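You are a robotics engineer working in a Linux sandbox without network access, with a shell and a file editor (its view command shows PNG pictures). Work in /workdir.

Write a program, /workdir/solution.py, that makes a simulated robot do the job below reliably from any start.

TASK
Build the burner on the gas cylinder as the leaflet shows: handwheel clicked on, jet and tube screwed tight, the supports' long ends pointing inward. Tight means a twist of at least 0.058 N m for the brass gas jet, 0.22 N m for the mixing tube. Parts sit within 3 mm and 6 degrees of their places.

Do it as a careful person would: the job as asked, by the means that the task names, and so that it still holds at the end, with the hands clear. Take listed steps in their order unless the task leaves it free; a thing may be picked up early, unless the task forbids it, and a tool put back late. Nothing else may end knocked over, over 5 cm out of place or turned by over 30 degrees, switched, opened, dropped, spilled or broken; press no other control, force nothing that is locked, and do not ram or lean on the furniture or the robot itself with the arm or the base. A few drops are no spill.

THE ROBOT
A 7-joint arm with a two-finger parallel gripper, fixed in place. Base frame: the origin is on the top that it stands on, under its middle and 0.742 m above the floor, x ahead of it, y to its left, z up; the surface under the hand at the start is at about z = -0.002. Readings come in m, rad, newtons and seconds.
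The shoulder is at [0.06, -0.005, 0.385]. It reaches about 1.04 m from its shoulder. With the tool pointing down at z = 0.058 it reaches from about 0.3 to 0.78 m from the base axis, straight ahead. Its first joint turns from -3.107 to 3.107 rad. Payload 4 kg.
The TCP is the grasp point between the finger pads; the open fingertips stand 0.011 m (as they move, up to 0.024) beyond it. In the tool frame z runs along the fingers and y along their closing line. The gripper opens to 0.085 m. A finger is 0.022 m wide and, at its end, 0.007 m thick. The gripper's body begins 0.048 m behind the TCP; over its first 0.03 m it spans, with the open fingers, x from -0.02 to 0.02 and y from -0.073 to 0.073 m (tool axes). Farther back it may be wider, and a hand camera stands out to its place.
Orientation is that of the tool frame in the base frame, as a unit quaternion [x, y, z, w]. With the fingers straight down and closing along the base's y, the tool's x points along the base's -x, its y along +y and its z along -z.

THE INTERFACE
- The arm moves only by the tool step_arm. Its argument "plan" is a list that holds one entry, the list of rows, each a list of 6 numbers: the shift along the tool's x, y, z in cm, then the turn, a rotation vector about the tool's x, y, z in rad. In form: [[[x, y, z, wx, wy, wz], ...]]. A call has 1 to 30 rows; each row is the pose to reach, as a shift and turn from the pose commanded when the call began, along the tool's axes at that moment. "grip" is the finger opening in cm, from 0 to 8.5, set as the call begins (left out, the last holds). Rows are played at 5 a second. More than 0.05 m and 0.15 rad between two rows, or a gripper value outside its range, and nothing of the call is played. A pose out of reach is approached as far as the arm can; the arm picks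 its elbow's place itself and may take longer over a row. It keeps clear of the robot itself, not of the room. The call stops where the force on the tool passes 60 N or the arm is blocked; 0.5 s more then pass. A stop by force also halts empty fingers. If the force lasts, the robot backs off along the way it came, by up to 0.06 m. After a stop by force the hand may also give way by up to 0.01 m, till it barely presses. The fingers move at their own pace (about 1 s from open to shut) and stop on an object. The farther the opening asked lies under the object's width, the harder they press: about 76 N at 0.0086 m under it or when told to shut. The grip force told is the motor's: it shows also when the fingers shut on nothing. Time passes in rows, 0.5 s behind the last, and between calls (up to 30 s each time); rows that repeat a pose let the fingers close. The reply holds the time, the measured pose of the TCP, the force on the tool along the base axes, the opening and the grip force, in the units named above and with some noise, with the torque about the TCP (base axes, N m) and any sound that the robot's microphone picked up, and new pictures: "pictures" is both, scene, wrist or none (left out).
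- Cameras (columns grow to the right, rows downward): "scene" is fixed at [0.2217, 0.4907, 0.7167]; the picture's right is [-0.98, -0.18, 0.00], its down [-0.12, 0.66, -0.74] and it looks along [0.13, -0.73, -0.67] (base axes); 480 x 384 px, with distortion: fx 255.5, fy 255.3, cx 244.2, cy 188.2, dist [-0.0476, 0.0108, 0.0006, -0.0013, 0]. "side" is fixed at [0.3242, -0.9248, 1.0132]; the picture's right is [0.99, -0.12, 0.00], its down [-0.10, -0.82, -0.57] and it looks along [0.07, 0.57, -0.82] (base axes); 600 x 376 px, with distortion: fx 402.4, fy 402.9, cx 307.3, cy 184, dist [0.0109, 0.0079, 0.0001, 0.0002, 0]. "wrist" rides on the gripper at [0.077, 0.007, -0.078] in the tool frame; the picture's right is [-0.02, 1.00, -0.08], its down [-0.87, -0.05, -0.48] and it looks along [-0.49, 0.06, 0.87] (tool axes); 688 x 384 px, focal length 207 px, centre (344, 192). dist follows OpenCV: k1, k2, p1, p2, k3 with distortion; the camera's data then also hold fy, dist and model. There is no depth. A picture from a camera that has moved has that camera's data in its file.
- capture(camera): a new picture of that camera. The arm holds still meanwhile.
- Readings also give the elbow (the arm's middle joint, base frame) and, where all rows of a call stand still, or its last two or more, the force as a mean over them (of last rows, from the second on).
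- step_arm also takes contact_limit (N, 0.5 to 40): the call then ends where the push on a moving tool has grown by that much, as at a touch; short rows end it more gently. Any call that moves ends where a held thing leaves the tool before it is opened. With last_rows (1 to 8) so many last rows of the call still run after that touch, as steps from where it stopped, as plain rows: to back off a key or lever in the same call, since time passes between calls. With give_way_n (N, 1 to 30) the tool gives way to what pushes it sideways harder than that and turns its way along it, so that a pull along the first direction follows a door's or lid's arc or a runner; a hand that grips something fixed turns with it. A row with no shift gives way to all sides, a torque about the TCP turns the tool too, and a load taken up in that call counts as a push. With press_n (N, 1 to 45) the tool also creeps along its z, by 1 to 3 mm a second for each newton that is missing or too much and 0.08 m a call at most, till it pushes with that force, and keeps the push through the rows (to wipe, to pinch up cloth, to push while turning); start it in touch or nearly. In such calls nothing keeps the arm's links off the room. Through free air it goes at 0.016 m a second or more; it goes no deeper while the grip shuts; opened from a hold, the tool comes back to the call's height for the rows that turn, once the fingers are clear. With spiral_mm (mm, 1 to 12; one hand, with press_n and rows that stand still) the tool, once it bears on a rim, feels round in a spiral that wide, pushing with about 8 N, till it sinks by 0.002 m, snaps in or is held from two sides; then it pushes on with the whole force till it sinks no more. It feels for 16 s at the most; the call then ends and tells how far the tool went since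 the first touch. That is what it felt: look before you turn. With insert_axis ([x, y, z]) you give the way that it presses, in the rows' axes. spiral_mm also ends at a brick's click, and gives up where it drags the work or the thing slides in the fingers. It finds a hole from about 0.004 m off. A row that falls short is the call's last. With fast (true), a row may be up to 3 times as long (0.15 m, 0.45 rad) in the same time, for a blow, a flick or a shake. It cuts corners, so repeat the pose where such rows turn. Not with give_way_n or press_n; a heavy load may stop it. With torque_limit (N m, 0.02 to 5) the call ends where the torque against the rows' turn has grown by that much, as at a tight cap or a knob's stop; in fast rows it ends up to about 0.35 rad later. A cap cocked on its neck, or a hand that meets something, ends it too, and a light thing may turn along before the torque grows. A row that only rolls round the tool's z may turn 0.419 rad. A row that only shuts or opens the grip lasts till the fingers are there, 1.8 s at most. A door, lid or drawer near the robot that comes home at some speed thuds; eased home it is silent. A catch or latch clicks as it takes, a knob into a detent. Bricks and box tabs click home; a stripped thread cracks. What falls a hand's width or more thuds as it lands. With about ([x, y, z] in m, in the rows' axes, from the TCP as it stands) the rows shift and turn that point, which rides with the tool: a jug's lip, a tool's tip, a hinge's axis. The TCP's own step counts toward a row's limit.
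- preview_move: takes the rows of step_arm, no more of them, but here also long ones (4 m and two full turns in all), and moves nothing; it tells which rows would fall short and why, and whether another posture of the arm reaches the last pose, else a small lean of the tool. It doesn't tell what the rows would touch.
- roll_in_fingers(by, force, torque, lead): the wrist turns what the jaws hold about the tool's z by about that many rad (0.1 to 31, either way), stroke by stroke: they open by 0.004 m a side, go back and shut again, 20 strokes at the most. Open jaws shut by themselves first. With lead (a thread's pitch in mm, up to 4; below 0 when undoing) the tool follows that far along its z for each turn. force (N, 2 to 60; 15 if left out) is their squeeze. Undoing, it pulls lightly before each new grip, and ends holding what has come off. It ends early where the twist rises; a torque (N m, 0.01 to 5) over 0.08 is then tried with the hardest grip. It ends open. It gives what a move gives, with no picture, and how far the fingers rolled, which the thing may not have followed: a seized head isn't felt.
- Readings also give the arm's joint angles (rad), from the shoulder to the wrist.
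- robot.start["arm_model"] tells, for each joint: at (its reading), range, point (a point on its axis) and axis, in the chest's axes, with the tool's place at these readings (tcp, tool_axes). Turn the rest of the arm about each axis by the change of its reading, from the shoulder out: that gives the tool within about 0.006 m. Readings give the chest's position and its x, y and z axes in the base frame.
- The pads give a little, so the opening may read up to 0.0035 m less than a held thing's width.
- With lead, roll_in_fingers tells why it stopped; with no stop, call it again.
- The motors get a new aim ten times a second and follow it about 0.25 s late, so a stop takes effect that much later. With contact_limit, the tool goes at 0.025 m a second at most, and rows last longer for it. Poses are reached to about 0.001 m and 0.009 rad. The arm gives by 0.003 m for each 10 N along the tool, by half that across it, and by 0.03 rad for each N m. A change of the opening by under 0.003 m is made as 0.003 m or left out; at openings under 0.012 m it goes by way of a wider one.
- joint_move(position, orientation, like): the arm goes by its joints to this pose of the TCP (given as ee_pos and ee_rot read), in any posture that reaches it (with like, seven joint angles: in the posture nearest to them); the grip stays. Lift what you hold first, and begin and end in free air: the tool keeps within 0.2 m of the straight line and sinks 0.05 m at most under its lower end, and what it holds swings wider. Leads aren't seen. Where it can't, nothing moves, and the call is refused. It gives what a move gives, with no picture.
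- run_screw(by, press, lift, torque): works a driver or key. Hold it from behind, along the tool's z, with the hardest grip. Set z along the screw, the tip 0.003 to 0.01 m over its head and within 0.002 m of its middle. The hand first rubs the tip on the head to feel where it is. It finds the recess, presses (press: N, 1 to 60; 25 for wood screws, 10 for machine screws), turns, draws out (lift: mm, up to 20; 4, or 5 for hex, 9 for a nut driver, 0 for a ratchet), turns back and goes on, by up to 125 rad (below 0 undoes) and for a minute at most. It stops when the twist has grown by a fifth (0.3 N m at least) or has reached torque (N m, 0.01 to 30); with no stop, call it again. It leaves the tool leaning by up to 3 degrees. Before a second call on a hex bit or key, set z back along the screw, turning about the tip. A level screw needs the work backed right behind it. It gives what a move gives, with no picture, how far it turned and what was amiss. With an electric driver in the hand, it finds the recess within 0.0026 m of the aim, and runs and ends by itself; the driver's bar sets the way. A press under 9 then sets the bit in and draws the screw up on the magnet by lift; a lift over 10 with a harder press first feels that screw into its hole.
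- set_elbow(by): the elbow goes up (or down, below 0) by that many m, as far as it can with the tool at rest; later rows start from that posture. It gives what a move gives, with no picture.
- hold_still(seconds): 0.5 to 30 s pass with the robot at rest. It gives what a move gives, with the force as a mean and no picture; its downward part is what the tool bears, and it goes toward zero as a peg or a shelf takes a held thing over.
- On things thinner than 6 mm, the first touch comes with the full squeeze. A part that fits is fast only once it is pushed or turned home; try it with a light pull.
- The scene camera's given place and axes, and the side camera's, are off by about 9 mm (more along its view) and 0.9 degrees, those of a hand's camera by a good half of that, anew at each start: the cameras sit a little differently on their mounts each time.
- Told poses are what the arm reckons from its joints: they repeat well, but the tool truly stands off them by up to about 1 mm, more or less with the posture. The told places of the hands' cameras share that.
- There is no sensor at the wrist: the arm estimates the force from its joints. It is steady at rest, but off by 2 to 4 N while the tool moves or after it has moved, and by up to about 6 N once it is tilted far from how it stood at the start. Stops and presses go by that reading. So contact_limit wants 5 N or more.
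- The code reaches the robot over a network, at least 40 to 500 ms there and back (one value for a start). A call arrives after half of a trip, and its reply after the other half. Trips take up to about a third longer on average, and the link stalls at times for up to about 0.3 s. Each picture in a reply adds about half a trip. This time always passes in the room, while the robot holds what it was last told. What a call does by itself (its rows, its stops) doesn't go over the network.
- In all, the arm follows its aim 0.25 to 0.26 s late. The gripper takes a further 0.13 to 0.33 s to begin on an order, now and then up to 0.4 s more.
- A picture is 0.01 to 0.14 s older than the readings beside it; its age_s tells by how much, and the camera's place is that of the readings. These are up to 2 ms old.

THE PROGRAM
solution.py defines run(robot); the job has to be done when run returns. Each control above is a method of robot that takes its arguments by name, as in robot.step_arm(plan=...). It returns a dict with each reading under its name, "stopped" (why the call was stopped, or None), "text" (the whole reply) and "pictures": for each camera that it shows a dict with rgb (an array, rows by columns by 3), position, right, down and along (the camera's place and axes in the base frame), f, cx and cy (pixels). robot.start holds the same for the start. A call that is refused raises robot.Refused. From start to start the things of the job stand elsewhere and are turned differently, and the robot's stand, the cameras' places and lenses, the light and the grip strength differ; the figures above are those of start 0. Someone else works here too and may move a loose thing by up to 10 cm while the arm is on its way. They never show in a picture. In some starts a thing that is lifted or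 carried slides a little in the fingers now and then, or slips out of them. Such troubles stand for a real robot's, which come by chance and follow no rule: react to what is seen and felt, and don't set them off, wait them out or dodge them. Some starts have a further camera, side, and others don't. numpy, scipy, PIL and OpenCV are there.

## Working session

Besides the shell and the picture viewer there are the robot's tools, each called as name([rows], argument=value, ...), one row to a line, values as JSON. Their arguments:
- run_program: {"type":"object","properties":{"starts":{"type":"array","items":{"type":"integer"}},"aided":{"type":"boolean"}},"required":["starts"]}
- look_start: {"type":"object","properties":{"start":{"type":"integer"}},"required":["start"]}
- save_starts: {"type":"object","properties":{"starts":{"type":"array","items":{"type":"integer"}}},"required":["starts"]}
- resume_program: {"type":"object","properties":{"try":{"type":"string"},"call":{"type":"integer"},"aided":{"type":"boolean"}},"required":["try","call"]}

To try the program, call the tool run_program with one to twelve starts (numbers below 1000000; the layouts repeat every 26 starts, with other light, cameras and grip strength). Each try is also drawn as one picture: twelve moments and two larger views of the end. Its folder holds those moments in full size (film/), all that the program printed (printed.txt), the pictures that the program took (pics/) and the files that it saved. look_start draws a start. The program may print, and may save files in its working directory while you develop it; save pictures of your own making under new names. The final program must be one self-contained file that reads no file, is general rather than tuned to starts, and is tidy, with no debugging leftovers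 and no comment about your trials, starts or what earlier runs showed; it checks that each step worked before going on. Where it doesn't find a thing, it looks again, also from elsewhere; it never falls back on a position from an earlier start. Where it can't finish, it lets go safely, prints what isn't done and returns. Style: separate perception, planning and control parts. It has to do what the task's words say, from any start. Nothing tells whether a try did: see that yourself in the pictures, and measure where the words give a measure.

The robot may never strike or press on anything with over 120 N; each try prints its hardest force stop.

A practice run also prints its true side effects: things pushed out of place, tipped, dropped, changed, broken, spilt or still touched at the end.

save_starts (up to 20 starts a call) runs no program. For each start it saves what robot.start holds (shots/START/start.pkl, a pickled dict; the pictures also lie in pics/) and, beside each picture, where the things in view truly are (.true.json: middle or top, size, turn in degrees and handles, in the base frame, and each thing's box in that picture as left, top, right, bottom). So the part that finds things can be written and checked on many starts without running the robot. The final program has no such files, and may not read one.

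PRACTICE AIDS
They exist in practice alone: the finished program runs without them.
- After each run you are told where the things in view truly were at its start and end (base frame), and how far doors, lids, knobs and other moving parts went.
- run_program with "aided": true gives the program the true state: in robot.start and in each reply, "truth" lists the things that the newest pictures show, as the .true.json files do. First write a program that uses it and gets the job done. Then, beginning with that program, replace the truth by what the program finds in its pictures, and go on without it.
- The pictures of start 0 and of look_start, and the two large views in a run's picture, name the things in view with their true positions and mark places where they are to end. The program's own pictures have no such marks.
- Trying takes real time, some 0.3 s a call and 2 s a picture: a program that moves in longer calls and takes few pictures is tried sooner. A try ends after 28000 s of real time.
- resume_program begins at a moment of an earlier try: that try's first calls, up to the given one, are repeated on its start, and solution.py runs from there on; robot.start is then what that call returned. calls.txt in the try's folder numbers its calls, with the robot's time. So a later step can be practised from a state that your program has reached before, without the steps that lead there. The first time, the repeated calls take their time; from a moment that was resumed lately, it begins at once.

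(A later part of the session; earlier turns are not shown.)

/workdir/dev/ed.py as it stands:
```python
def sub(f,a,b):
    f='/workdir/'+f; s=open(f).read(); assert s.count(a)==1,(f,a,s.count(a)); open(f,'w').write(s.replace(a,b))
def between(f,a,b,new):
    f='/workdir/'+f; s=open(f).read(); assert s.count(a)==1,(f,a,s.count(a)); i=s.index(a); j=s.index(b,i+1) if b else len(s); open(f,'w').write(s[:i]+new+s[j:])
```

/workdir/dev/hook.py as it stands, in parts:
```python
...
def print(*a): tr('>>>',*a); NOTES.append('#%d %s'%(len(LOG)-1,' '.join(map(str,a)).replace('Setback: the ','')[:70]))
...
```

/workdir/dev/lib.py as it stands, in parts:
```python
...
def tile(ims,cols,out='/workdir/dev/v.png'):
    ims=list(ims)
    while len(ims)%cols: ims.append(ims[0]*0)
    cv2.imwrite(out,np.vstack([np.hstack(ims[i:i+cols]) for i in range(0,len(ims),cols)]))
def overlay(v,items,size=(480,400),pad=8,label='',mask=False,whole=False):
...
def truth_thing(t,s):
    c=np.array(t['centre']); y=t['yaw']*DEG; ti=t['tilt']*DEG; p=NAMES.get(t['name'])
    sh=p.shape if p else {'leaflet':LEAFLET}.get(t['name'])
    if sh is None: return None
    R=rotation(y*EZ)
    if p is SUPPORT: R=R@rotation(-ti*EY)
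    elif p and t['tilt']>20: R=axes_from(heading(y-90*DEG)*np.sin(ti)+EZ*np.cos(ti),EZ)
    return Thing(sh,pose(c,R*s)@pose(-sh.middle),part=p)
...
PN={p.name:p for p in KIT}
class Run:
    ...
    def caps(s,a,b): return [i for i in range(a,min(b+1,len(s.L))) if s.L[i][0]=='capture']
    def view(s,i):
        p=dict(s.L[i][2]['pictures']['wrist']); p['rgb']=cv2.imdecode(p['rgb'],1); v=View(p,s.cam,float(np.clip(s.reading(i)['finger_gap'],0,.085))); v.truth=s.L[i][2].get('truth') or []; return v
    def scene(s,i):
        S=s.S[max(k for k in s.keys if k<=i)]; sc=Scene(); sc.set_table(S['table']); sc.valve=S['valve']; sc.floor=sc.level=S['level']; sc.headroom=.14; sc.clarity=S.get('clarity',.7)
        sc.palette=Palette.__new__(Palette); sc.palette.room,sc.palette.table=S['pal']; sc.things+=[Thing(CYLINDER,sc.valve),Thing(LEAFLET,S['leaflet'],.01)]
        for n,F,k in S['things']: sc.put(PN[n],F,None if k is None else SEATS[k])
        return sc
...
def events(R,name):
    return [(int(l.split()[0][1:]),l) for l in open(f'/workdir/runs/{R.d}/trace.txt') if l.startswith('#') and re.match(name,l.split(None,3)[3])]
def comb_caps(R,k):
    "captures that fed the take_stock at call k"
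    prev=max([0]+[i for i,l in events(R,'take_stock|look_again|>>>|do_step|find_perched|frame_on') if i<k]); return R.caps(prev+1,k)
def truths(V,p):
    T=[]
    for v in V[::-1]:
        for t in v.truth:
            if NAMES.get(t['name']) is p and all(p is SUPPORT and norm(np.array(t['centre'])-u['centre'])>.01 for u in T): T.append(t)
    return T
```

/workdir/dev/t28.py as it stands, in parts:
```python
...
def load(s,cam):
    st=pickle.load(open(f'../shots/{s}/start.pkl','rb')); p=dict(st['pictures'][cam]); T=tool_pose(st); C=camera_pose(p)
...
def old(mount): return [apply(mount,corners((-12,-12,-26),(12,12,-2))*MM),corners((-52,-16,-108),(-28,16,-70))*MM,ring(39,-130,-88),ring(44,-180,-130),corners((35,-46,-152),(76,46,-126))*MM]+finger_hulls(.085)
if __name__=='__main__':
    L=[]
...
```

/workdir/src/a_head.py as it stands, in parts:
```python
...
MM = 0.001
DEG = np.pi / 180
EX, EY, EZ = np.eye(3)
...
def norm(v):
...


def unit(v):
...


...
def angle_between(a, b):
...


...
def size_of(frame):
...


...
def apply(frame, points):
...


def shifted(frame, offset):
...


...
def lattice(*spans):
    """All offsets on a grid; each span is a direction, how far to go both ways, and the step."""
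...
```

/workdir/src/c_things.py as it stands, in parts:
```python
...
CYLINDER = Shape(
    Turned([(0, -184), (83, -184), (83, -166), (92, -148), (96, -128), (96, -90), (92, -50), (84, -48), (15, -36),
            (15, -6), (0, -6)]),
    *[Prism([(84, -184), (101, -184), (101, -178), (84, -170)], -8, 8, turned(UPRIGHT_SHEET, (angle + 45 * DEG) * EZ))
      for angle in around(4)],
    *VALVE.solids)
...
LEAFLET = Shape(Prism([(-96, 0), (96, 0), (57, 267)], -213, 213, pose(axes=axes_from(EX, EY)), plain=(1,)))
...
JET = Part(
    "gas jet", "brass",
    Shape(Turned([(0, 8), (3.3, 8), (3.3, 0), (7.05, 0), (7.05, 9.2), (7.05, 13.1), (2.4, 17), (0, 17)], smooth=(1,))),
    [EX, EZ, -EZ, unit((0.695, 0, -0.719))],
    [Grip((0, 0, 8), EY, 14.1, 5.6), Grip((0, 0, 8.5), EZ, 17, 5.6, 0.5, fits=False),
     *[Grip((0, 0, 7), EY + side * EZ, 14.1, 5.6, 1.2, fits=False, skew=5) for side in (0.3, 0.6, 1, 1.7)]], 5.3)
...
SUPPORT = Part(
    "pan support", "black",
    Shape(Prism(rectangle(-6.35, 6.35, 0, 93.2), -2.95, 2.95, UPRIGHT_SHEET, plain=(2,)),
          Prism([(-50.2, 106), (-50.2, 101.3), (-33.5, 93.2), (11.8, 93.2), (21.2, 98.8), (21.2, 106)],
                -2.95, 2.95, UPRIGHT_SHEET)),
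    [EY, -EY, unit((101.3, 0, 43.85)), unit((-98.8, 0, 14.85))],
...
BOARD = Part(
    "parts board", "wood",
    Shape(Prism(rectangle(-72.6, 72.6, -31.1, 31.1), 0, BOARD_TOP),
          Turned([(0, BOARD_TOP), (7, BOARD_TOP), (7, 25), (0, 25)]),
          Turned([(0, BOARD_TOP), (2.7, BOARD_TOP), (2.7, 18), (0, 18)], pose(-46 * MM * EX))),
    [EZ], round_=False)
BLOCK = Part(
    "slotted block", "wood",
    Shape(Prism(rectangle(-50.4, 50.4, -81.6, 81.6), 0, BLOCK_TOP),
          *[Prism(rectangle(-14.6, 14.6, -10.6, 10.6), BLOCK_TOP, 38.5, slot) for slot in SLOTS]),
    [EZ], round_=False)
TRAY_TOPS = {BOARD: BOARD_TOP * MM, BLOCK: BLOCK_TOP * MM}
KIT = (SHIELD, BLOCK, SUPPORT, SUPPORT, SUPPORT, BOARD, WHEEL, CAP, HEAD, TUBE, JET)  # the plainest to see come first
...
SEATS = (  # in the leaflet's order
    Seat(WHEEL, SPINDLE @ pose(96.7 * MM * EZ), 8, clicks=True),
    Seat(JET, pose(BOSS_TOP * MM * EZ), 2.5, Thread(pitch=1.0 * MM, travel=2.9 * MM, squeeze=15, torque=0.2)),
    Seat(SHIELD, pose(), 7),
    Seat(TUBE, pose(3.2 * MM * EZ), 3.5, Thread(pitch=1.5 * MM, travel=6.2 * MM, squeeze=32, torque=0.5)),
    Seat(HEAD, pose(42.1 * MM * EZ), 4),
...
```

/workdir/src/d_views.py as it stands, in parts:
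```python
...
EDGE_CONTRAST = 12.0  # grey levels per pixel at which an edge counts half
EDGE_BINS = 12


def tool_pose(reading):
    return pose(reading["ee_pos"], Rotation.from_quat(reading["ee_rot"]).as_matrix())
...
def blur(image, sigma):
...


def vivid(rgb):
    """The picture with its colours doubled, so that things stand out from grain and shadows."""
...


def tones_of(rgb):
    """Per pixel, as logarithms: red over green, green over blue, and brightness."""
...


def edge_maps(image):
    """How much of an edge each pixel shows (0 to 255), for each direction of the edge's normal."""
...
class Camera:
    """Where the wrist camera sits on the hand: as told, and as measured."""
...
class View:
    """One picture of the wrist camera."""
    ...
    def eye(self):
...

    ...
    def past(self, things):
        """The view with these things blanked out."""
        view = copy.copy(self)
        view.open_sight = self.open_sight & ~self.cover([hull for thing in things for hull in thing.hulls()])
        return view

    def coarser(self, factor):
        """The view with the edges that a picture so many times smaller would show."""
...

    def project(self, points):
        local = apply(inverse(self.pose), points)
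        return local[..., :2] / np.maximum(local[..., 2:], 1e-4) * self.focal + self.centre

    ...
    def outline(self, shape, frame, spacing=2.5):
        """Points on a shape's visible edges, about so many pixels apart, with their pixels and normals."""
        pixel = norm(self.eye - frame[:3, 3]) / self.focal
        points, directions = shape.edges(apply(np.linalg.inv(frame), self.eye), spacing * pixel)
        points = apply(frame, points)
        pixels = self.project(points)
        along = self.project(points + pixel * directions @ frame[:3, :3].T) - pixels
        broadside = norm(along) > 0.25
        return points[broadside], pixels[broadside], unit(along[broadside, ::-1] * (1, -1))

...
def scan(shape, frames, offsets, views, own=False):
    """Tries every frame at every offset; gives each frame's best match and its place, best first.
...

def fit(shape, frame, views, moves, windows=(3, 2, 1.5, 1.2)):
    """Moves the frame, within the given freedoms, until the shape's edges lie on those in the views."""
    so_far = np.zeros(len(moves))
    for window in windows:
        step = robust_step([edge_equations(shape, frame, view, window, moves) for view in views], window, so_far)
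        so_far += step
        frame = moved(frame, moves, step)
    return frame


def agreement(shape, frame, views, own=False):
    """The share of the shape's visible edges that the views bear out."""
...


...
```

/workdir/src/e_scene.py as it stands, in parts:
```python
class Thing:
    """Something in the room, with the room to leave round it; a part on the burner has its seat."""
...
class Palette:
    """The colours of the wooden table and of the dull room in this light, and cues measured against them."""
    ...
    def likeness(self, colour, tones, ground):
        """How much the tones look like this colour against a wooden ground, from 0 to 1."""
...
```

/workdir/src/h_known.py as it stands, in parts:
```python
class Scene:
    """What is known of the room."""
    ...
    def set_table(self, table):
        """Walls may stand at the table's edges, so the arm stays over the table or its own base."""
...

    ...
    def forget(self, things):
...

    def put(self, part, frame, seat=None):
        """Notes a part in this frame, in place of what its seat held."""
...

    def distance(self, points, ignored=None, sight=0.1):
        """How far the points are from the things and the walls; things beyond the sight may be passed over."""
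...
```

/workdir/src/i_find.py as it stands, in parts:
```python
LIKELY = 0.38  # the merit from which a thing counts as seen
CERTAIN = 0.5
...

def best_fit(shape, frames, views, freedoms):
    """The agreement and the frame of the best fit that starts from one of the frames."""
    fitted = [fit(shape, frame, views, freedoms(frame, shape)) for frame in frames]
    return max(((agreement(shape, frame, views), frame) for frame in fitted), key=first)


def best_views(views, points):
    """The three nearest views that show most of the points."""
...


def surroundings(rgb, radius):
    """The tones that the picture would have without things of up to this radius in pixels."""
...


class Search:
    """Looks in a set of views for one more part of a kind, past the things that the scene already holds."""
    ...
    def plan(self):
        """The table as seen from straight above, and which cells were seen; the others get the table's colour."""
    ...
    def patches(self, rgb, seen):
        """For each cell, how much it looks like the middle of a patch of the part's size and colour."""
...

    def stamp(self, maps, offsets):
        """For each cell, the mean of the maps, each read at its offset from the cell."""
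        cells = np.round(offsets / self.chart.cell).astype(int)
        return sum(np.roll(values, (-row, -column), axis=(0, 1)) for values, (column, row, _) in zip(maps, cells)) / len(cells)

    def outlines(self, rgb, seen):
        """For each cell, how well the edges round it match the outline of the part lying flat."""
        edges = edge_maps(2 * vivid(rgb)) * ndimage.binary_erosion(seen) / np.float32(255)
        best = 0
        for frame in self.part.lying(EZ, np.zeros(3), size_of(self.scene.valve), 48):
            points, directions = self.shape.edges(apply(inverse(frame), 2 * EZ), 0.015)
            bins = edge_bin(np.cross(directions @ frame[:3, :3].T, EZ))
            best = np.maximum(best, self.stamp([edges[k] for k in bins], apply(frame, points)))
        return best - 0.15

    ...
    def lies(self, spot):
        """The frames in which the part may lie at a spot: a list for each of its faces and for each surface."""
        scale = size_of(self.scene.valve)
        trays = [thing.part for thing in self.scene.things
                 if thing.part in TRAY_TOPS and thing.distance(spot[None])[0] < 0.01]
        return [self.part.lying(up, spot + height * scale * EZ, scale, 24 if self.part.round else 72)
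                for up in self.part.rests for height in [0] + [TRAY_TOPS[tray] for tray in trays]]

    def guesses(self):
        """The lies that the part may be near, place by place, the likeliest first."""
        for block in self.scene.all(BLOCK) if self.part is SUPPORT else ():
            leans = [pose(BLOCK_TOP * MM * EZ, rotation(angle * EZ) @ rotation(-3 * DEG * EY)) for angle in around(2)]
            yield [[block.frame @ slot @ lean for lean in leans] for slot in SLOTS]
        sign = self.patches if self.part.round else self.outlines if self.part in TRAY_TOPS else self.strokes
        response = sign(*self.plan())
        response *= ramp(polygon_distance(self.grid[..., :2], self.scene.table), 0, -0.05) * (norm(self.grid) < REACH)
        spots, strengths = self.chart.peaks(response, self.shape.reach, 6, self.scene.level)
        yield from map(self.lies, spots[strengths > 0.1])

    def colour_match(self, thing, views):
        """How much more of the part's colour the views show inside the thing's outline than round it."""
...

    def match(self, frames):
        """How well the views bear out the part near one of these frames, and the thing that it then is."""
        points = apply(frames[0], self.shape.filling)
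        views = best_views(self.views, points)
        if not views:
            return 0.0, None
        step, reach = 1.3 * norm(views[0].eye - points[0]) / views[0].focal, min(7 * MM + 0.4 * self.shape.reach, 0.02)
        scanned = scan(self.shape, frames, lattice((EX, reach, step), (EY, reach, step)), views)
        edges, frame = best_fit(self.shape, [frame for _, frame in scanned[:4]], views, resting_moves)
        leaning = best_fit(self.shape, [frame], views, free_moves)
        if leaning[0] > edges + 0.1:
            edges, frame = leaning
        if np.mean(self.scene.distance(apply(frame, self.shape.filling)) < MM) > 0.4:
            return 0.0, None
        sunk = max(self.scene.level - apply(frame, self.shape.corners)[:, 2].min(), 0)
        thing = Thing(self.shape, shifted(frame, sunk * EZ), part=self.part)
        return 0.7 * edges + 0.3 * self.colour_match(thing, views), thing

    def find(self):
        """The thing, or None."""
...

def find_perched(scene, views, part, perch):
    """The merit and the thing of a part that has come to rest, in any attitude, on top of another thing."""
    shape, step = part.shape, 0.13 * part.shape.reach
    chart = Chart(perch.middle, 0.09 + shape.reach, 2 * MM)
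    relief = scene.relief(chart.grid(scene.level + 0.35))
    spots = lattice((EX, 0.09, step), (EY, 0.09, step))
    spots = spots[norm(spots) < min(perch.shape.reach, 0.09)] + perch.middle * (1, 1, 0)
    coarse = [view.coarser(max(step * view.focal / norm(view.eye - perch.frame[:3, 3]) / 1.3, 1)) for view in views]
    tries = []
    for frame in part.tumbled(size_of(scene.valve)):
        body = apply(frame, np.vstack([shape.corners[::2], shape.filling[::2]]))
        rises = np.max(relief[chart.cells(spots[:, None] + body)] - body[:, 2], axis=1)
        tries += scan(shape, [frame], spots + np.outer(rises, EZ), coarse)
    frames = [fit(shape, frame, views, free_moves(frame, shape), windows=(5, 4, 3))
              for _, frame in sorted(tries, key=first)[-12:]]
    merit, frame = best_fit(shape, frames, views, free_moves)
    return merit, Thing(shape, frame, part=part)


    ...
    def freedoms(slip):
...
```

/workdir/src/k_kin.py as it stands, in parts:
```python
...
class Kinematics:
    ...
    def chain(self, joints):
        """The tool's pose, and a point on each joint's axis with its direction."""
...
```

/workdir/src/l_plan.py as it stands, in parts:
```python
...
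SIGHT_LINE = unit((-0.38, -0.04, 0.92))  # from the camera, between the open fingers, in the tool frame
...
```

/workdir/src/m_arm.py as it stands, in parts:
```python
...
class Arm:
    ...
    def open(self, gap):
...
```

```bash
cd /workdir/dev && python - <<'E'
from ed import *
sub('src/i_find.py','''    def stamp(self, maps, offsets):''','''    def specks(self, rgb, seen):
        """The same for a tiny part, which shows edges in all directions, unlike the wood's grain."""
        edges = np.sort([blur(edges, 0.5 * self.radius) for edges in self.edges(rgb, seen)], axis=0)
        return self.patches(rgb, seen) + 2 * edges[:EDGE_BINS // 2].mean(axis=0) - 0.15

    @staticmethod
    def edges(rgb, seen):
        return edge_maps(2 * vivid(rgb)) * ndimage.binary_erosion(seen) / np.float32(255)

    def stamp(self, maps, offsets):''')
sub('src/i_find.py','''        edges = edge_maps(2 * vivid(rgb)) * ndimage.binary_erosion(seen) / np.float32(255)
        best = 0
''','''        edges, best = self.edges(rgb, seen), 0
''')
sub('src/i_find.py','''        sign = self.patches if self.part.round else self.outlines if self.part in TRAY_TOPS else self.strokes
        response = sign(*self.plan())
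''','''        signs = {JET: self.specks, SUPPORT: self.strokes, BOARD: self.outlines, BLOCK: self.outlines}
        response = signs.get(self.part, self.patches)(*self.plan())
''')
sub('src/i_find.py','''self.shape.reach, 6, self.scene.level)''','''self.shape.reach, 15 if self.part is JET else 6, self.scene.level)''')
E
cat > t54.py <<'E'
from lib import *
# benchmark of the close look: t54.py glob part-of-2
def cases(pat):
    for f in sorted(glob.glob(f'../runs/{pat}/states.pkl')):
        R=Run(f.split('/')[2]); seen=[]
        for k,l in events(R,'look_again'):
            P=[p for p in KIT if p.name in l][0]; ks=[x for x in R.keys if x>=k]
            if not ks: continue
            V=[R.view(i) for i in R.caps(0,k)[-2:]]; sc=R.scene(ks[0]); aim=V[-1].eye+(V[-1].tool[:3,:3]@SIGHT_LINE)*(V[-1].eye[2]-sc.level-.02)/-(V[-1].tool[:3,:3]@SIGHT_LINE)[2]
            T=sorted([t for t in truths(V,P) if t['centre'][2]<.1 and norm((t['centre']-aim)[:2])<.08],key=lambda t:norm(t['centre']-aim))
            if not T: continue
            T=T[0]; c=np.array(T['centre'])
            if P is SUPPORT and T['tilt']<10: continue
            if any(p is P and norm(c-x)<.003 for p,x in seen): continue
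            seen.append((P,c)); sc.forget([t for t in sc.things if t.part is P and (P is not SUPPORT or not t.seat and (norm(t.middle-c)<.03 or unit(t.frame[:3,2])[2]<.95))])
            yield R.d[1:].replace('start','')+':%d'%k,sc,V,P,T
if __name__=='__main__':
    out=list(cases(sys.argv[1]))
    for c in out:
        for v in c[2]: v.vivid=v.tones=v.edge_maps=None
    pickle.dump([(n,sc.table,sc.valve,sc.level,sc.clarity,(sc.palette.room,sc.palette.table),sc.things[2].frame,[(t.part.name,t.frame,t.seat and SEATS.index(t.seat)) for t in sc.things if t.part],[(v.rgb,v.tool,v.gap,v.focal,v.centre,v.camera.mount) for v in V],P.name,T) for n,sc,V,P,T in out],open(sys.argv[2],'wb')); print(len(out))
E
cat >> lib.py <<'E'
def load_cases(*files):
    for f in files:
        for n,table,valve,level,clarity,pal,leaf,things,views,pn,T in pickle.load(open(f,'rb')):
            def make(table=table,valve=valve,level=level,clarity=clarity,pal=pal,leaf=leaf,things=things,views=views):
                sc=Scene(); sc.set_table(table); sc.valve=valve; sc.floor=sc.level=level; sc.headroom=.14; sc.clarity=clarity
                sc.palette=Palette.__new__(Palette); sc.palette.room,sc.palette.table=pal; sc.things+=[Thing(CYLINDER,valve),Thing(LEAFLET,leaf,.01)]
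                for nm,F,k in things: sc.put(PN[nm],F,None if k is None else SEATS[k])
                V=[]
                for rgb,tool,gap,focal,centre,mount in views:
                    v=View.__new__(View); v.camera=Camera.__new__(Camera); v.camera.mount=mount; v.rgb,v.tool,v.gap,v.focal,v.centre=rgb,tool,gap,focal,centre
                    v.size=np.array(rgb.shape[1::-1]); v.vivid=vivid(rgb); v.tones=tones_of(blur(rgb,.7)); v.edge_maps=edge_maps(v.vivid); V.append(v)
                return sc,V
            yield n,make,PN[pn],T
E
(python t54.py '027*' /tmp/la27.pk & python t54.py '02[56]*' /tmp/la25.pk; wait)
```

```text
137
```

```bash
cd /workdir/dev && ls -la /tmp/la2*.pk; free -g; cat > t55.py <<'E'
from lib import *
# close-look benchmark: t55.py part-of-2 files...
tot=n=0
for i,(name,make,P,T) in enumerate(load_cases(*sys.argv[2:])):
    if i%2!=int(sys.argv[1]): continue
    sc,V=make(); t0=time.time(); th=Search(sc,V,P).find(); tot+=time.time()-t0; n+=1
    tt=truth_thing(T,size_of(sc.valve)); ag=th and agreement(P.shape,th.frame,V); err=th and norm(th.middle-tt.middle)/MM; tilt=th and angle_between(th.frame[:3,2],EZ)/DEG
    if not th or err>2.5 or abs(tilt-T['tilt'])>12 or ag<.6*sc.clarity:
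        print(name,P.name,np.round(T['centre'],3),'tilt',T['tilt'],'clar %.2f'%sc.clarity,'NONE' if not th else 'ag %.2f err %.1f tilt %.0f'%(ag,err,tilt),flush=True)
print(n,'mean t %.1f'%(tot/n))
E
```

```text
-rw-r--r-- 1 agent agent 217357325 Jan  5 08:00 /tmp/la25.pk
               total        used        free      shared  buff/cache   available
Mem:               3           0           3           0           0           3
Swap:              0           0           0
```

```bash
cd /workdir/dev && python - <<'E'
from ed import *
between('dev/t54.py',"    out=list(cases","    pickle.dump(","    out=cases(sys.argv[1])\n")
sub('dev/t54.py',"; print(len(out))","")
E
python t54.py '027*' /tmp/la27.pk; export OMP_NUM_THREADS=1; (python t55.py 0 /tmp/la27.pk > /tmp/o0 & python t55.py 1 /tmp/la27.pk > /tmp/o1; wait); cat /tmp/o0 /tmp/o1 | sort
```

```text
27_104:249 gas jet [ 0.621 -0.301  0.008] tilt 90 clar 0.71 NONE
27_104:848 pan support [ 0.488 -0.048  0.001] tilt 90 clar 0.71 ag 0.51 err 241.5 tilt 90
27_105:360 mixing tube [ 0.44  -0.33   0.012] tilt 94 clar 0.67 ag 0.36 err 0.3 tilt 94
27_105:695 pan support [ 0.471 -0.321  0.012] tilt 66 clar 0.67 ag 0.57 err 28.8 tilt 90
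27_105:737 pan support [ 0.44  -0.329  0.007] tilt 90 clar 0.67 ag 0.53 err 26.2 tilt 90
27_105:803 pan support [ 0.506 -0.498  0.002] tilt 90 clar 0.67 ag 0.48 err 249.8 tilt 90
27_106:355 wind shield [0.31  0.019 0.005] tilt 0 clar 0.64 ag 0.32 err 6.1 tilt 175
27_106:725 burner cap [ 0.165 -0.17   0.   ] tilt 180 clar 0.64 ag 0.32 err 0.6 tilt 0
27_106:767 burner cap [0.548 0.01  0.   ] tilt 180 clar 0.64 ag 0.35 err 0.6 tilt 0
27_106:834 pan support [ 0.293 -0.67   0.025] tilt 86 clar 0.64 NONE
27_106:970 pan support [ 0.414 -0.667  0.025] tilt 86 clar 0.64 ag 0.50 err 126.4 tilt 85
27_107:446 mixing tube [0.609 0.318 0.007] tilt 94 clar 0.66 NONE
27_107:645 pan support [0.068 0.3   0.005] tilt 100 clar 0.66 ag 0.41 err 9.4 tilt 90
27_109:328 wind shield [ 0.674 -0.575  0.007] tilt 0 clar 0.67 ag 0.26 err 12.0 tilt 180
49 mean t 2.8
50 mean t 2.4
```

```bash
cd /workdir/dev && cat > t56.py <<'E'
from lib import *
# t56.py file names... : merits of all lies at the true spot, pictures
ims=[]
for name,make,P,T in load_cases(sys.argv[1]):
    if name[3:] not in sys.argv[2:]: continue
    sc,V=make(); s=Search(sc,V,P); tt=truth_thing(T,size_of(sc.valve)); ft=best_fit(P.shape,[tt.frame],s.views,free_moves)
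    ms=[s.match(l) for l in s.lies(np.r_[T['centre'][:2],sc.level])]
    g=[round(norm((apply(l[0][0],P.shape.middle)-tt.middle)[:2])/MM) for l in s.guesses()]
    print(name,P.name,'guess offs',g,'at truth',[round(float(x[0]),2) for x in ms],'true fit %.2f'%ft[0],'colour %.2f'%s.colour_match(Thing(P.shape,ft[1]),s.views))
    for v in s.views: ims+=[overlay(v,[(P.shape,ft[1])],(240,200),pad=20,label=name,mask=True)]
tile(ims,6)
E
python t56.py /tmp/la27.pk 104:249 106:355 106:725 106:767 106:834 107:446 107:645 109:328 105:695
```

```text
27_104:249 gas jet guess offs [199, 272, 64, 311] at truth [0.0, 0.0, 0.0, 0.0] true fit 0.00 colour 0.00
27_105:695 pan support guess offs [779, 32, 232, 242, 385, 1201] at truth [0.38, 0.33, 0.57, 0.27] true fit 0.61 colour 0.49
27_106:355 wind shield guess offs [31] at truth [0.81, 0.25, 0.5] true fit 0.74 colour 0.97
27_106:725 burner cap guess offs [1] at truth [0.8, 0.28, 0.69] true fit 0.05 colour 0.00
27_106:767 burner cap guess offs [1] at truth [0.83, 0.26, 0.74] true fit 0.04 colour 0.00
27_106:834 pan support guess offs [59, 145, 57, 494, 411] at truth [0.0, 0.25, 0.0, 0.0, 0.36, 0.36, 0.0, 0.35] true fit 0.66 colour 0.59
27_107:446 mixing tube guess offs [15] at truth [0.55, 0.33, 0.24] true fit 0.32 colour 0.73
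27_107:645 pan support guess offs [83, 17, 295] at truth [0.47, 0.34, 0.24, 0.15] true fit 0.14 colour 0.02
27_109:328 wind shield guess offs [33] at truth [0.85, 0.22, 0.57] true fit 0.81 colour 0.96
```

View /workdir/dev/v.png

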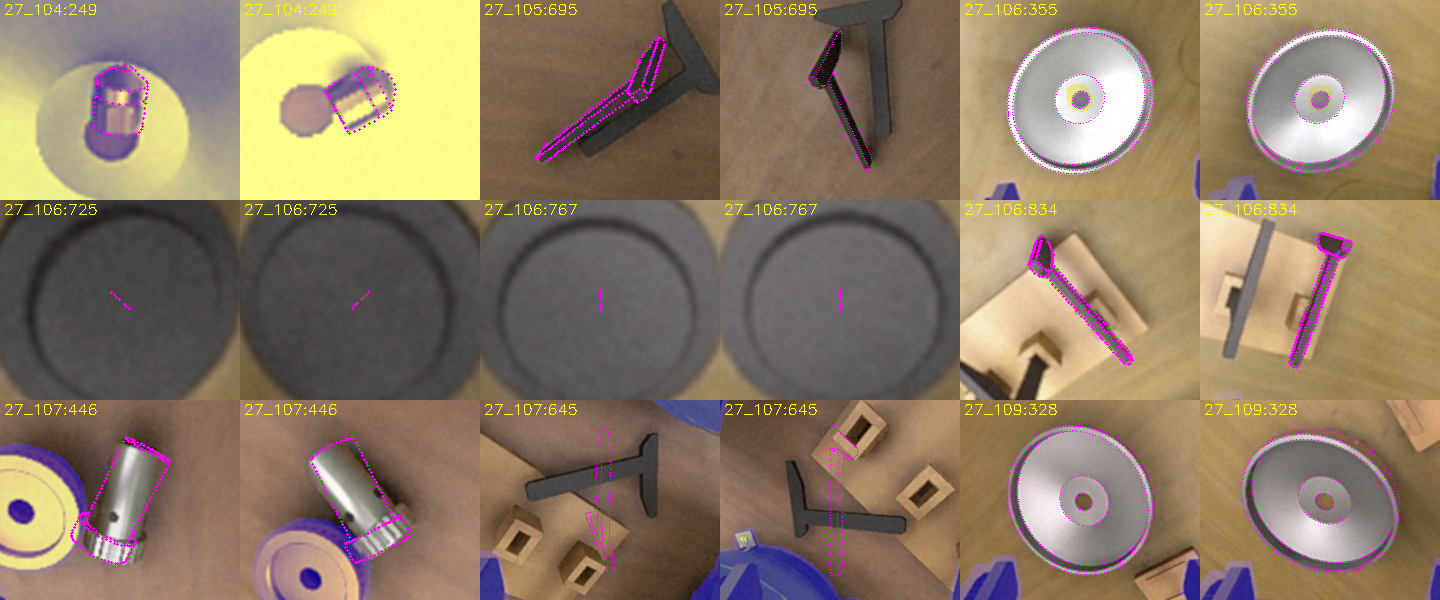

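```bash
cd /workdir/dev && cp -r ../src /tmp/src_ctx8 && python - <<'E'
from ed import *
between('src/i_find.py','''    def match(self, frames):''','''def find_perched''','''    def rate(self, frame, views):
        """How well the views bear out the part in this frame, and the thing that it then is."""
        sunk = self.scene.level - apply(frame, self.shape.corners)[:, 2].min()
        if sunk > 2.5 * MM or np.mean(self.scene.distance(apply(frame, self.shape.filling)) < MM) > 0.4:
            return 0.0, None
        thing = Thing(self.shape, shifted(frame, max(sunk, 0) * EZ), part=self.part)
        return 0.7 * agreement(self.shape, frame, views) + 0.3 * self.colour_match(thing, views), thing

    def match(self, frames):
        """The rating of the part near one of these frames; it may lean on something."""
        points = apply(frames[0], self.shape.filling)
        views = best_views(self.views, points)
        if not views:
            return 0.0, None
        step, reach = max(1.3 * views[0].pixel(points[0]), min(0.07 * self.shape.reach, 2.5 * MM)), 7 * MM + 0.5 * self.shape.reach
        coarse = [view.coarser(step / 1.3 / view.pixel(points[0])) for view in views]
        scanned = scan(self.shape, frames, lattice((EX, reach, step), (EY, reach, step)), coarse)
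        flat = best_fit(self.shape, [frame for _, frame in scanned[:4]], views, resting_moves, WIDE_WINDOWS)
        leaning = best_fit(self.shape, [flat[1]], views, free_moves, WIDE_WINDOWS)
        return max((self.rate(frame, views) for _, frame in [flat, leaning][:1 + (leaning[0] > flat[0] + 0.1)]), key=first)

    def find(self, last_seen=None):
        """The thing, or None."""
        best = (LIKELY, None)
        for lies in itertools.chain([self.lies(last_seen.middle)] if last_seen else [], self.guesses()):
            best = max(best, *map(self.match, lies), key=first)
            if best[0] > CERTAIN:
                break
        return best[1]


''')
sub('src/i_find.py','''def best_fit(shape, frames, views, freedoms):''','''def best_fit(shape, frames, views, freedoms, windows=WINDOWS):''')
sub('src/i_find.py','''freedoms(frame, shape)) for frame in frames]''','''freedoms(frame, shape), windows) for frame in frames]''')
sub('src/i_find.py','''        scale = size_of(self.scene.valve)
        trays''','''        scale, spot = size_of(self.scene.valve), np.r_[spot[:2], self.scene.level]
        trays''')
sub('src/d_views.py','''EDGE_BINS = 12
''','''EDGE_BINS = 12
WINDOWS = (3, 2, 1.5, 1.2)  # how many pixels off a fit looks for edges, round by round
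WIDE_WINDOWS = (5, *WINDOWS)
''')
sub('src/d_views.py','''moves, windows=(3, 2, 1.5, 1.2)):''','''moves, windows=WINDOWS):''')
sub('src/d_views.py','''        view = copy.copy(self)
        small =''','''        if factor < 1.2:
            return self
        view = copy.copy(self)
        small =''')
sub('src/d_views.py','''    def project(self, points):''','''    def pixel(self, point):
        """The width of a pixel at this point."""
        return norm(self.eye - point) / self.focal

    def project(self, points):''')
sub('src/d_views.py','''norm(self.eye - frame[:3, 3]) / self.focal
''','''self.pixel(frame[:3, 3])
''')
E
cat > b2.sh <<'E'
#!/bin/bash
# b2.sh script args: runs both halves
export OMP_NUM_THREADS=1 OPENBLAS_NUM_THREADS=1; s=$1; shift
python $s 0 "$@" > /tmp/o0 2>&1 & python $s 1 "$@" > /tmp/o1 2>&1; wait; cat /tmp/o0 /tmp/o1 | sort | cut -c1-200
E
chmod +x b2.sh; ./b2.sh t55.py /tmp/la27.pk
```

```text
27_104:249 gas jet [ 0.621 -0.301  0.008] tilt 90 clar 0.71 NONE
27_104:848 pan support [ 0.488 -0.048  0.001] tilt 90 clar 0.71 ag 0.53 err 241.4 tilt 90
27_105:360 mixing tube [ 0.44  -0.33   0.012] tilt 94 clar 0.67 NONE
27_105:695 pan support [ 0.471 -0.321  0.012] tilt 66 clar 0.67 ag 0.57 err 28.8 tilt 90
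27_105:803 pan support [ 0.506 -0.498  0.002] tilt 90 clar 0.67 ag 0.48 err 249.8 tilt 90
27_106:480 mixing tube [ 0.487 -0.119  0.006] tilt 94 clar 0.64 ag 0.43 err 125.7 tilt 88
27_106:535 mixing tube [ 0.459 -0.564  0.006] tilt 94 clar 0.64 ag 0.34 err 7.3 tilt 94
27_106:834 pan support [ 0.293 -0.67   0.025] tilt 86 clar 0.64 ag 0.47 err 10.9 tilt 86
27_106:970 pan support [ 0.414 -0.667  0.025] tilt 86 clar 0.64 ag 0.53 err 124.9 tilt 85
27_107:446 mixing tube [0.609 0.318 0.007] tilt 94 clar 0.66 NONE
27_107:645 pan support [0.068 0.3   0.005] tilt 100 clar 0.66 ag 0.41 err 9.4 tilt 90
27_109:426 mixing tube [ 0.564 -0.308  0.008] tilt 94 clar 0.67 NONE
49 mean t 3.3
50 mean t 2.8
```

```bash
cd /workdir/dev && cat > t57.py <<'E'
from lib import *
ims=[]
for name,make,P,T in load_cases(sys.argv[1]):
    if name[3:] not in sys.argv[2:]: continue
    sc,V=make(); s=Search(sc,V,P); tt=truth_thing(T,size_of(sc.valve)); views=s.views
    L=next(iter(s.guesses())); frames=L[0]; p=apply(frames[0],P.shape.middle)
    step,reach=max(1.3*views[0].pixel(p),min(.07*P.shape.reach,2.5*MM)),7*MM+.5*P.shape.reach
    co=[v.coarser(step/1.3/v.pixel(p)) for v in views]; S=scan(P.shape,frames,lattice((EX,reach,step),(EY,reach,step)),co)
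    print(name,'guess off',((p-tt.middle)/MM).round(),'step %.1f px %.1f'%(step/MM,views[0].pixel(p)/MM))
    for m,f in S[:6]:
        a,g=best_fit(P.shape,[f],views,resting_moves,WIDE_WINDOWS); b,h=best_fit(P.shape,[f],views,resting_moves)
        print('  %.2f off %.0f ang %.0f -> %.2f off %.0f | narrow %.2f off %.0f'%(m,norm(apply(f,P.shape.middle)-tt.middle)/MM,angle_between(f[:3,2],tt.frame[:3,2])/DEG,a,norm(apply(g,P.shape.middle)-tt.middle)/MM,b,norm(apply(h,P.shape.middle)-tt.middle)/MM))
    best=best_fit(P.shape,[f for _,f in S[:4]],views,resting_moves,WIDE_WINDOWS)[1]
    for v,c in zip(views,co):
        ims+=[overlay(v,[(P.shape,best)],(240,200),pad=20,label=name,mask=True)]
    c=copy.copy(c); c.rgb=np.dstack([c.edge_maps.max(0)]*3); ims+=[overlay(c,[(P.shape,S[0][1])],(240,200),pad=20)]
tile(ims,6)
E
python t57.py /tmp/la27.pk 105:360 106:480 106:535 107:446 109:426
```

```text
27_105:360 guess off [ 2. -5. -0.] step 2.1 px 0.9
  0.31 off 5 ang 4 -> 0.31 off 8 | narrow 0.31 off 8
  0.25 off 22 ang 86 -> 0.18 off 22 | narrow 0.19 off 22
  0.24 off 23 ang 94 -> 0.20 off 24 | narrow 0.19 off 24
  0.23 off 4 ang 159 -> 0.21 off 6 | narrow 0.21 off 5
  0.23 off 7 ang 166 -> 0.19 off 8 | narrow 0.18 off 8
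  0.22 off 7 ang 171 -> 0.22 off 7 | narrow 0.22 off 7
27_106:480 guess off [ 5. -4.  0.] step 2.1 px 1.0
  0.27 off 2 ang 5 -> 0.43 off 1 | narrow 0.43 off 1
  0.24 off 3 ang 10 -> 0.27 off 2 | narrow 0.27 off 2
  0.22 off 4 ang 171 -> 0.27 off 4 | narrow 0.27 off 4
  0.22 off 3 ang 158 -> 0.24 off 3 | narrow 0.23 off 3
  0.21 off 23 ang 80 -> 0.26 off 22 | narrow 0.26 off 22
  0.21 off 3 ang 20 -> 0.24 off 4 | narrow 0.24 off 4
27_106:535 guess off [-10.  13.   0.] step 2.1 px 1.0
  0.31 off 6 ang 172 -> 0.34 off 7 | narrow 0.34 off 7
  0.26 off 18 ang 76 -> 0.20 off 19 | narrow 0.20 off 18
  0.26 off 6 ang 1 -> 0.23 off 7 | narrow 0.23 off 7
  0.25 off 3 ang 162 -> 0.31 off 4 | narrow 0.29 off 3
  0.24 off 3 ang 16 -> 0.24 off 4 | narrow 0.24 off 4
  0.24 off 6 ang 14 -> 0.24 off 6 | narrow 0.24 off 6
27_107:446 guess off [-11. -10.   1.] step 2.1 px 0.9
  0.33 off 22 ang 104 -> 0.34 off 23 | narrow 0.32 off 23
  0.33 off 5 ang 14 -> 0.34 off 5 | narrow 0.34 off 5
  0.32 off 21 ang 119 -> 0.24 off 21 | narrow 0.22 off 21
  0.26 off 1 ang 1 -> 0.30 off 1 | narrow 0.30 off 1
  0.25 off 20 ang 89 -> 0.29 off 21 | narrow 0.25 off 21
  0.24 off 34 ang 76 -> 0.20 off 32 | narrow 0.19 off 32
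27_109:426 guess off [ 5. -1.  0.] step 2.1 px 1.0
  0.29 off 6 ang 2 -> 0.29 off 6 | narrow 0.30 off 5
  0.24 off 6 ang 17 -> 0.27 off 6 | narrow 0.27 off 6
  0.22 off 5 ang 13 -> 0.27 off 3 | narrow 0.25 off 4
  0.22 off 8 ang 161 -> 0.18 off 7 | narrow 0.18 off 7
  0.22 off 3 ang 165 -> 0.23 off 2 | narrow 0.23 off 2
  0.21 off 6 ang 172 -> 0.21 off 5 | narrow 0.21 off 5
```

View /workdir/dev/v.png

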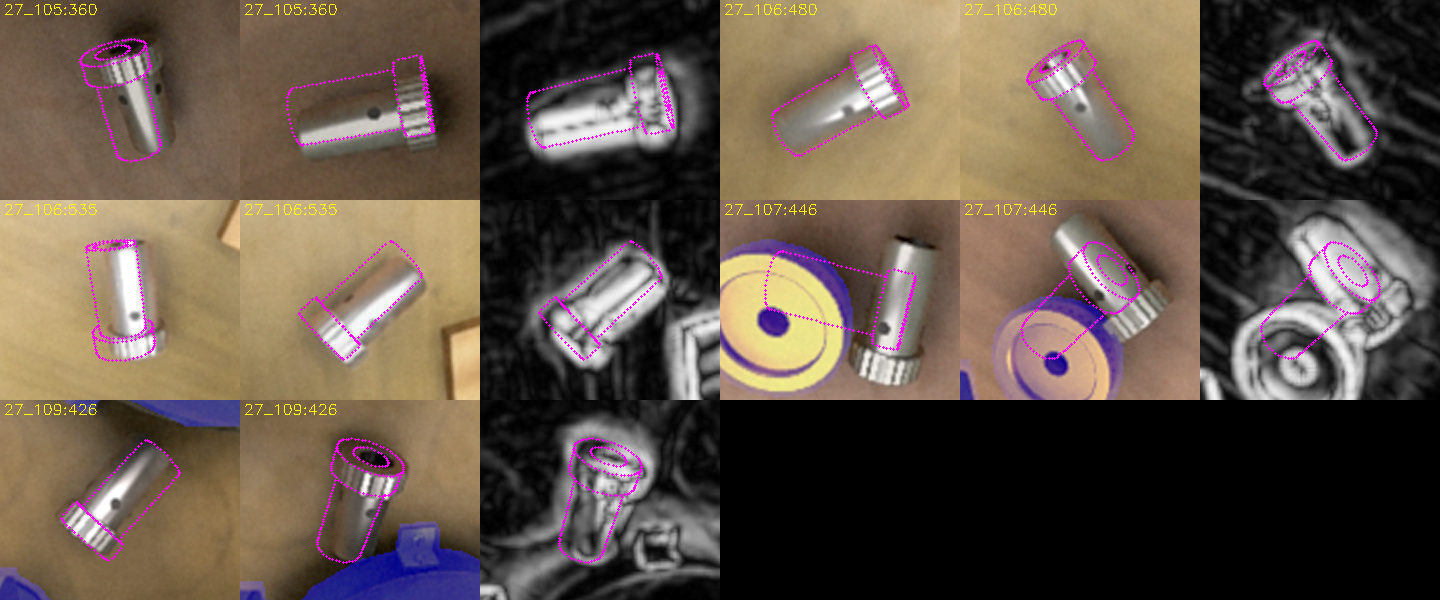

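```bash
cd /workdir/dev && cat > t58.py <<'E'
from lib import *
ims=[]
for name,make,P,T in load_cases(sys.argv[1]):
    if name[3:] not in sys.argv[2:]: continue
    sc,V=make(); s=Search(sc,V,P); tt=truth_thing(T,size_of(sc.valve)); views=s.views; print(name)
    for L in [s.lies(tt.middle)]+list(s.guesses()):
        m,th=max(map(s.match,L),key=first)
        if th:
            bv=best_views(views,apply(th.frame,P.shape.filling))
            print('   %.2f ag %.2f col %.2f off %.0f nv %d'%(m,agreement(P.shape,th.frame,bv),s.colour_match(th,bv),norm(th.middle-tt.middle)/MM,len(bv)))
            if m>.38 and norm(th.middle-tt.middle)>.03: ims.append(overlay(bv[0],[(P.shape,th.frame)],(240,200),pad=20,label='false',mask=True))
    for v in views:
        c=copy.copy(v); c.rgb=np.dstack([255*sc.palette.likeness(P.colour,v.tones,surroundings(v.rgb,P.shape.reach/v.pixel(tt.middle)))]*3).astype(np.uint8); ims+=[overlay(c,[(P.shape,tt.frame)],(240,200),pad=20,label=name)]
tile(ims,6)
E
python t58.py /tmp/la27.pk 105:360 106:480 106:535 107:446 109:426
```

```text
27_105:360
   0.33 ag 0.31 col 0.39 off 8 nv 2
   0.33 ag 0.31 col 0.39 off 8 nv 2
27_106:480
   0.49 ag 0.43 col 0.62 off 1 nv 2
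   0.49 ag 0.43 col 0.62 off 1 nv 2
   0.36 ag 0.30 col 0.48 off 219 nv 1
   0.55 ag 0.43 col 0.32 off 126 nv 2
27_106:535
   0.52 ag 0.44 col 0.65 off 1 nv 2
   0.38 ag 0.34 col 0.49 off 7 nv 2
   0.07 ag 0.06 col 0.08 off 110 nv 2
   0.06 ag 0.10 col -0.03 off 109 nv 2
   0.03 ag 0.06 col -0.04 off 122 nv 2
27_107:446
   0.30 ag 0.34 col 0.21 off 23 nv 2Traceback (most recent call last):
  File "/workdir/dev/t58.py", line 10, in <module>
    print('   %.2f ag %.2f col %.2f off %.0f nv %d'%(m,agreement(P.shape,th.frame,bv),s.colour_match(th,bv),norm(th.middle-tt.middle)/MM,len(bv)))
                                                       ~~~~~~~~~^^^^^^^^^^^^^^^^^^^^^
  File "/workdir/src/d_views.py", line 246, in agreement
    rows = np.vstack([edge_equations(shape, frame, view, 1.5, [], own) for view in views])
    return _nx.concatenate(arrs, 0, dtype=dtype, casting=casting)
           ~~~~~~~~~~~~~~~^^^^^^^^^^^^^^^^^^^^^^^^^^^^^^^^^^^^^^^
ValueError: need at least one array to concatenate
```

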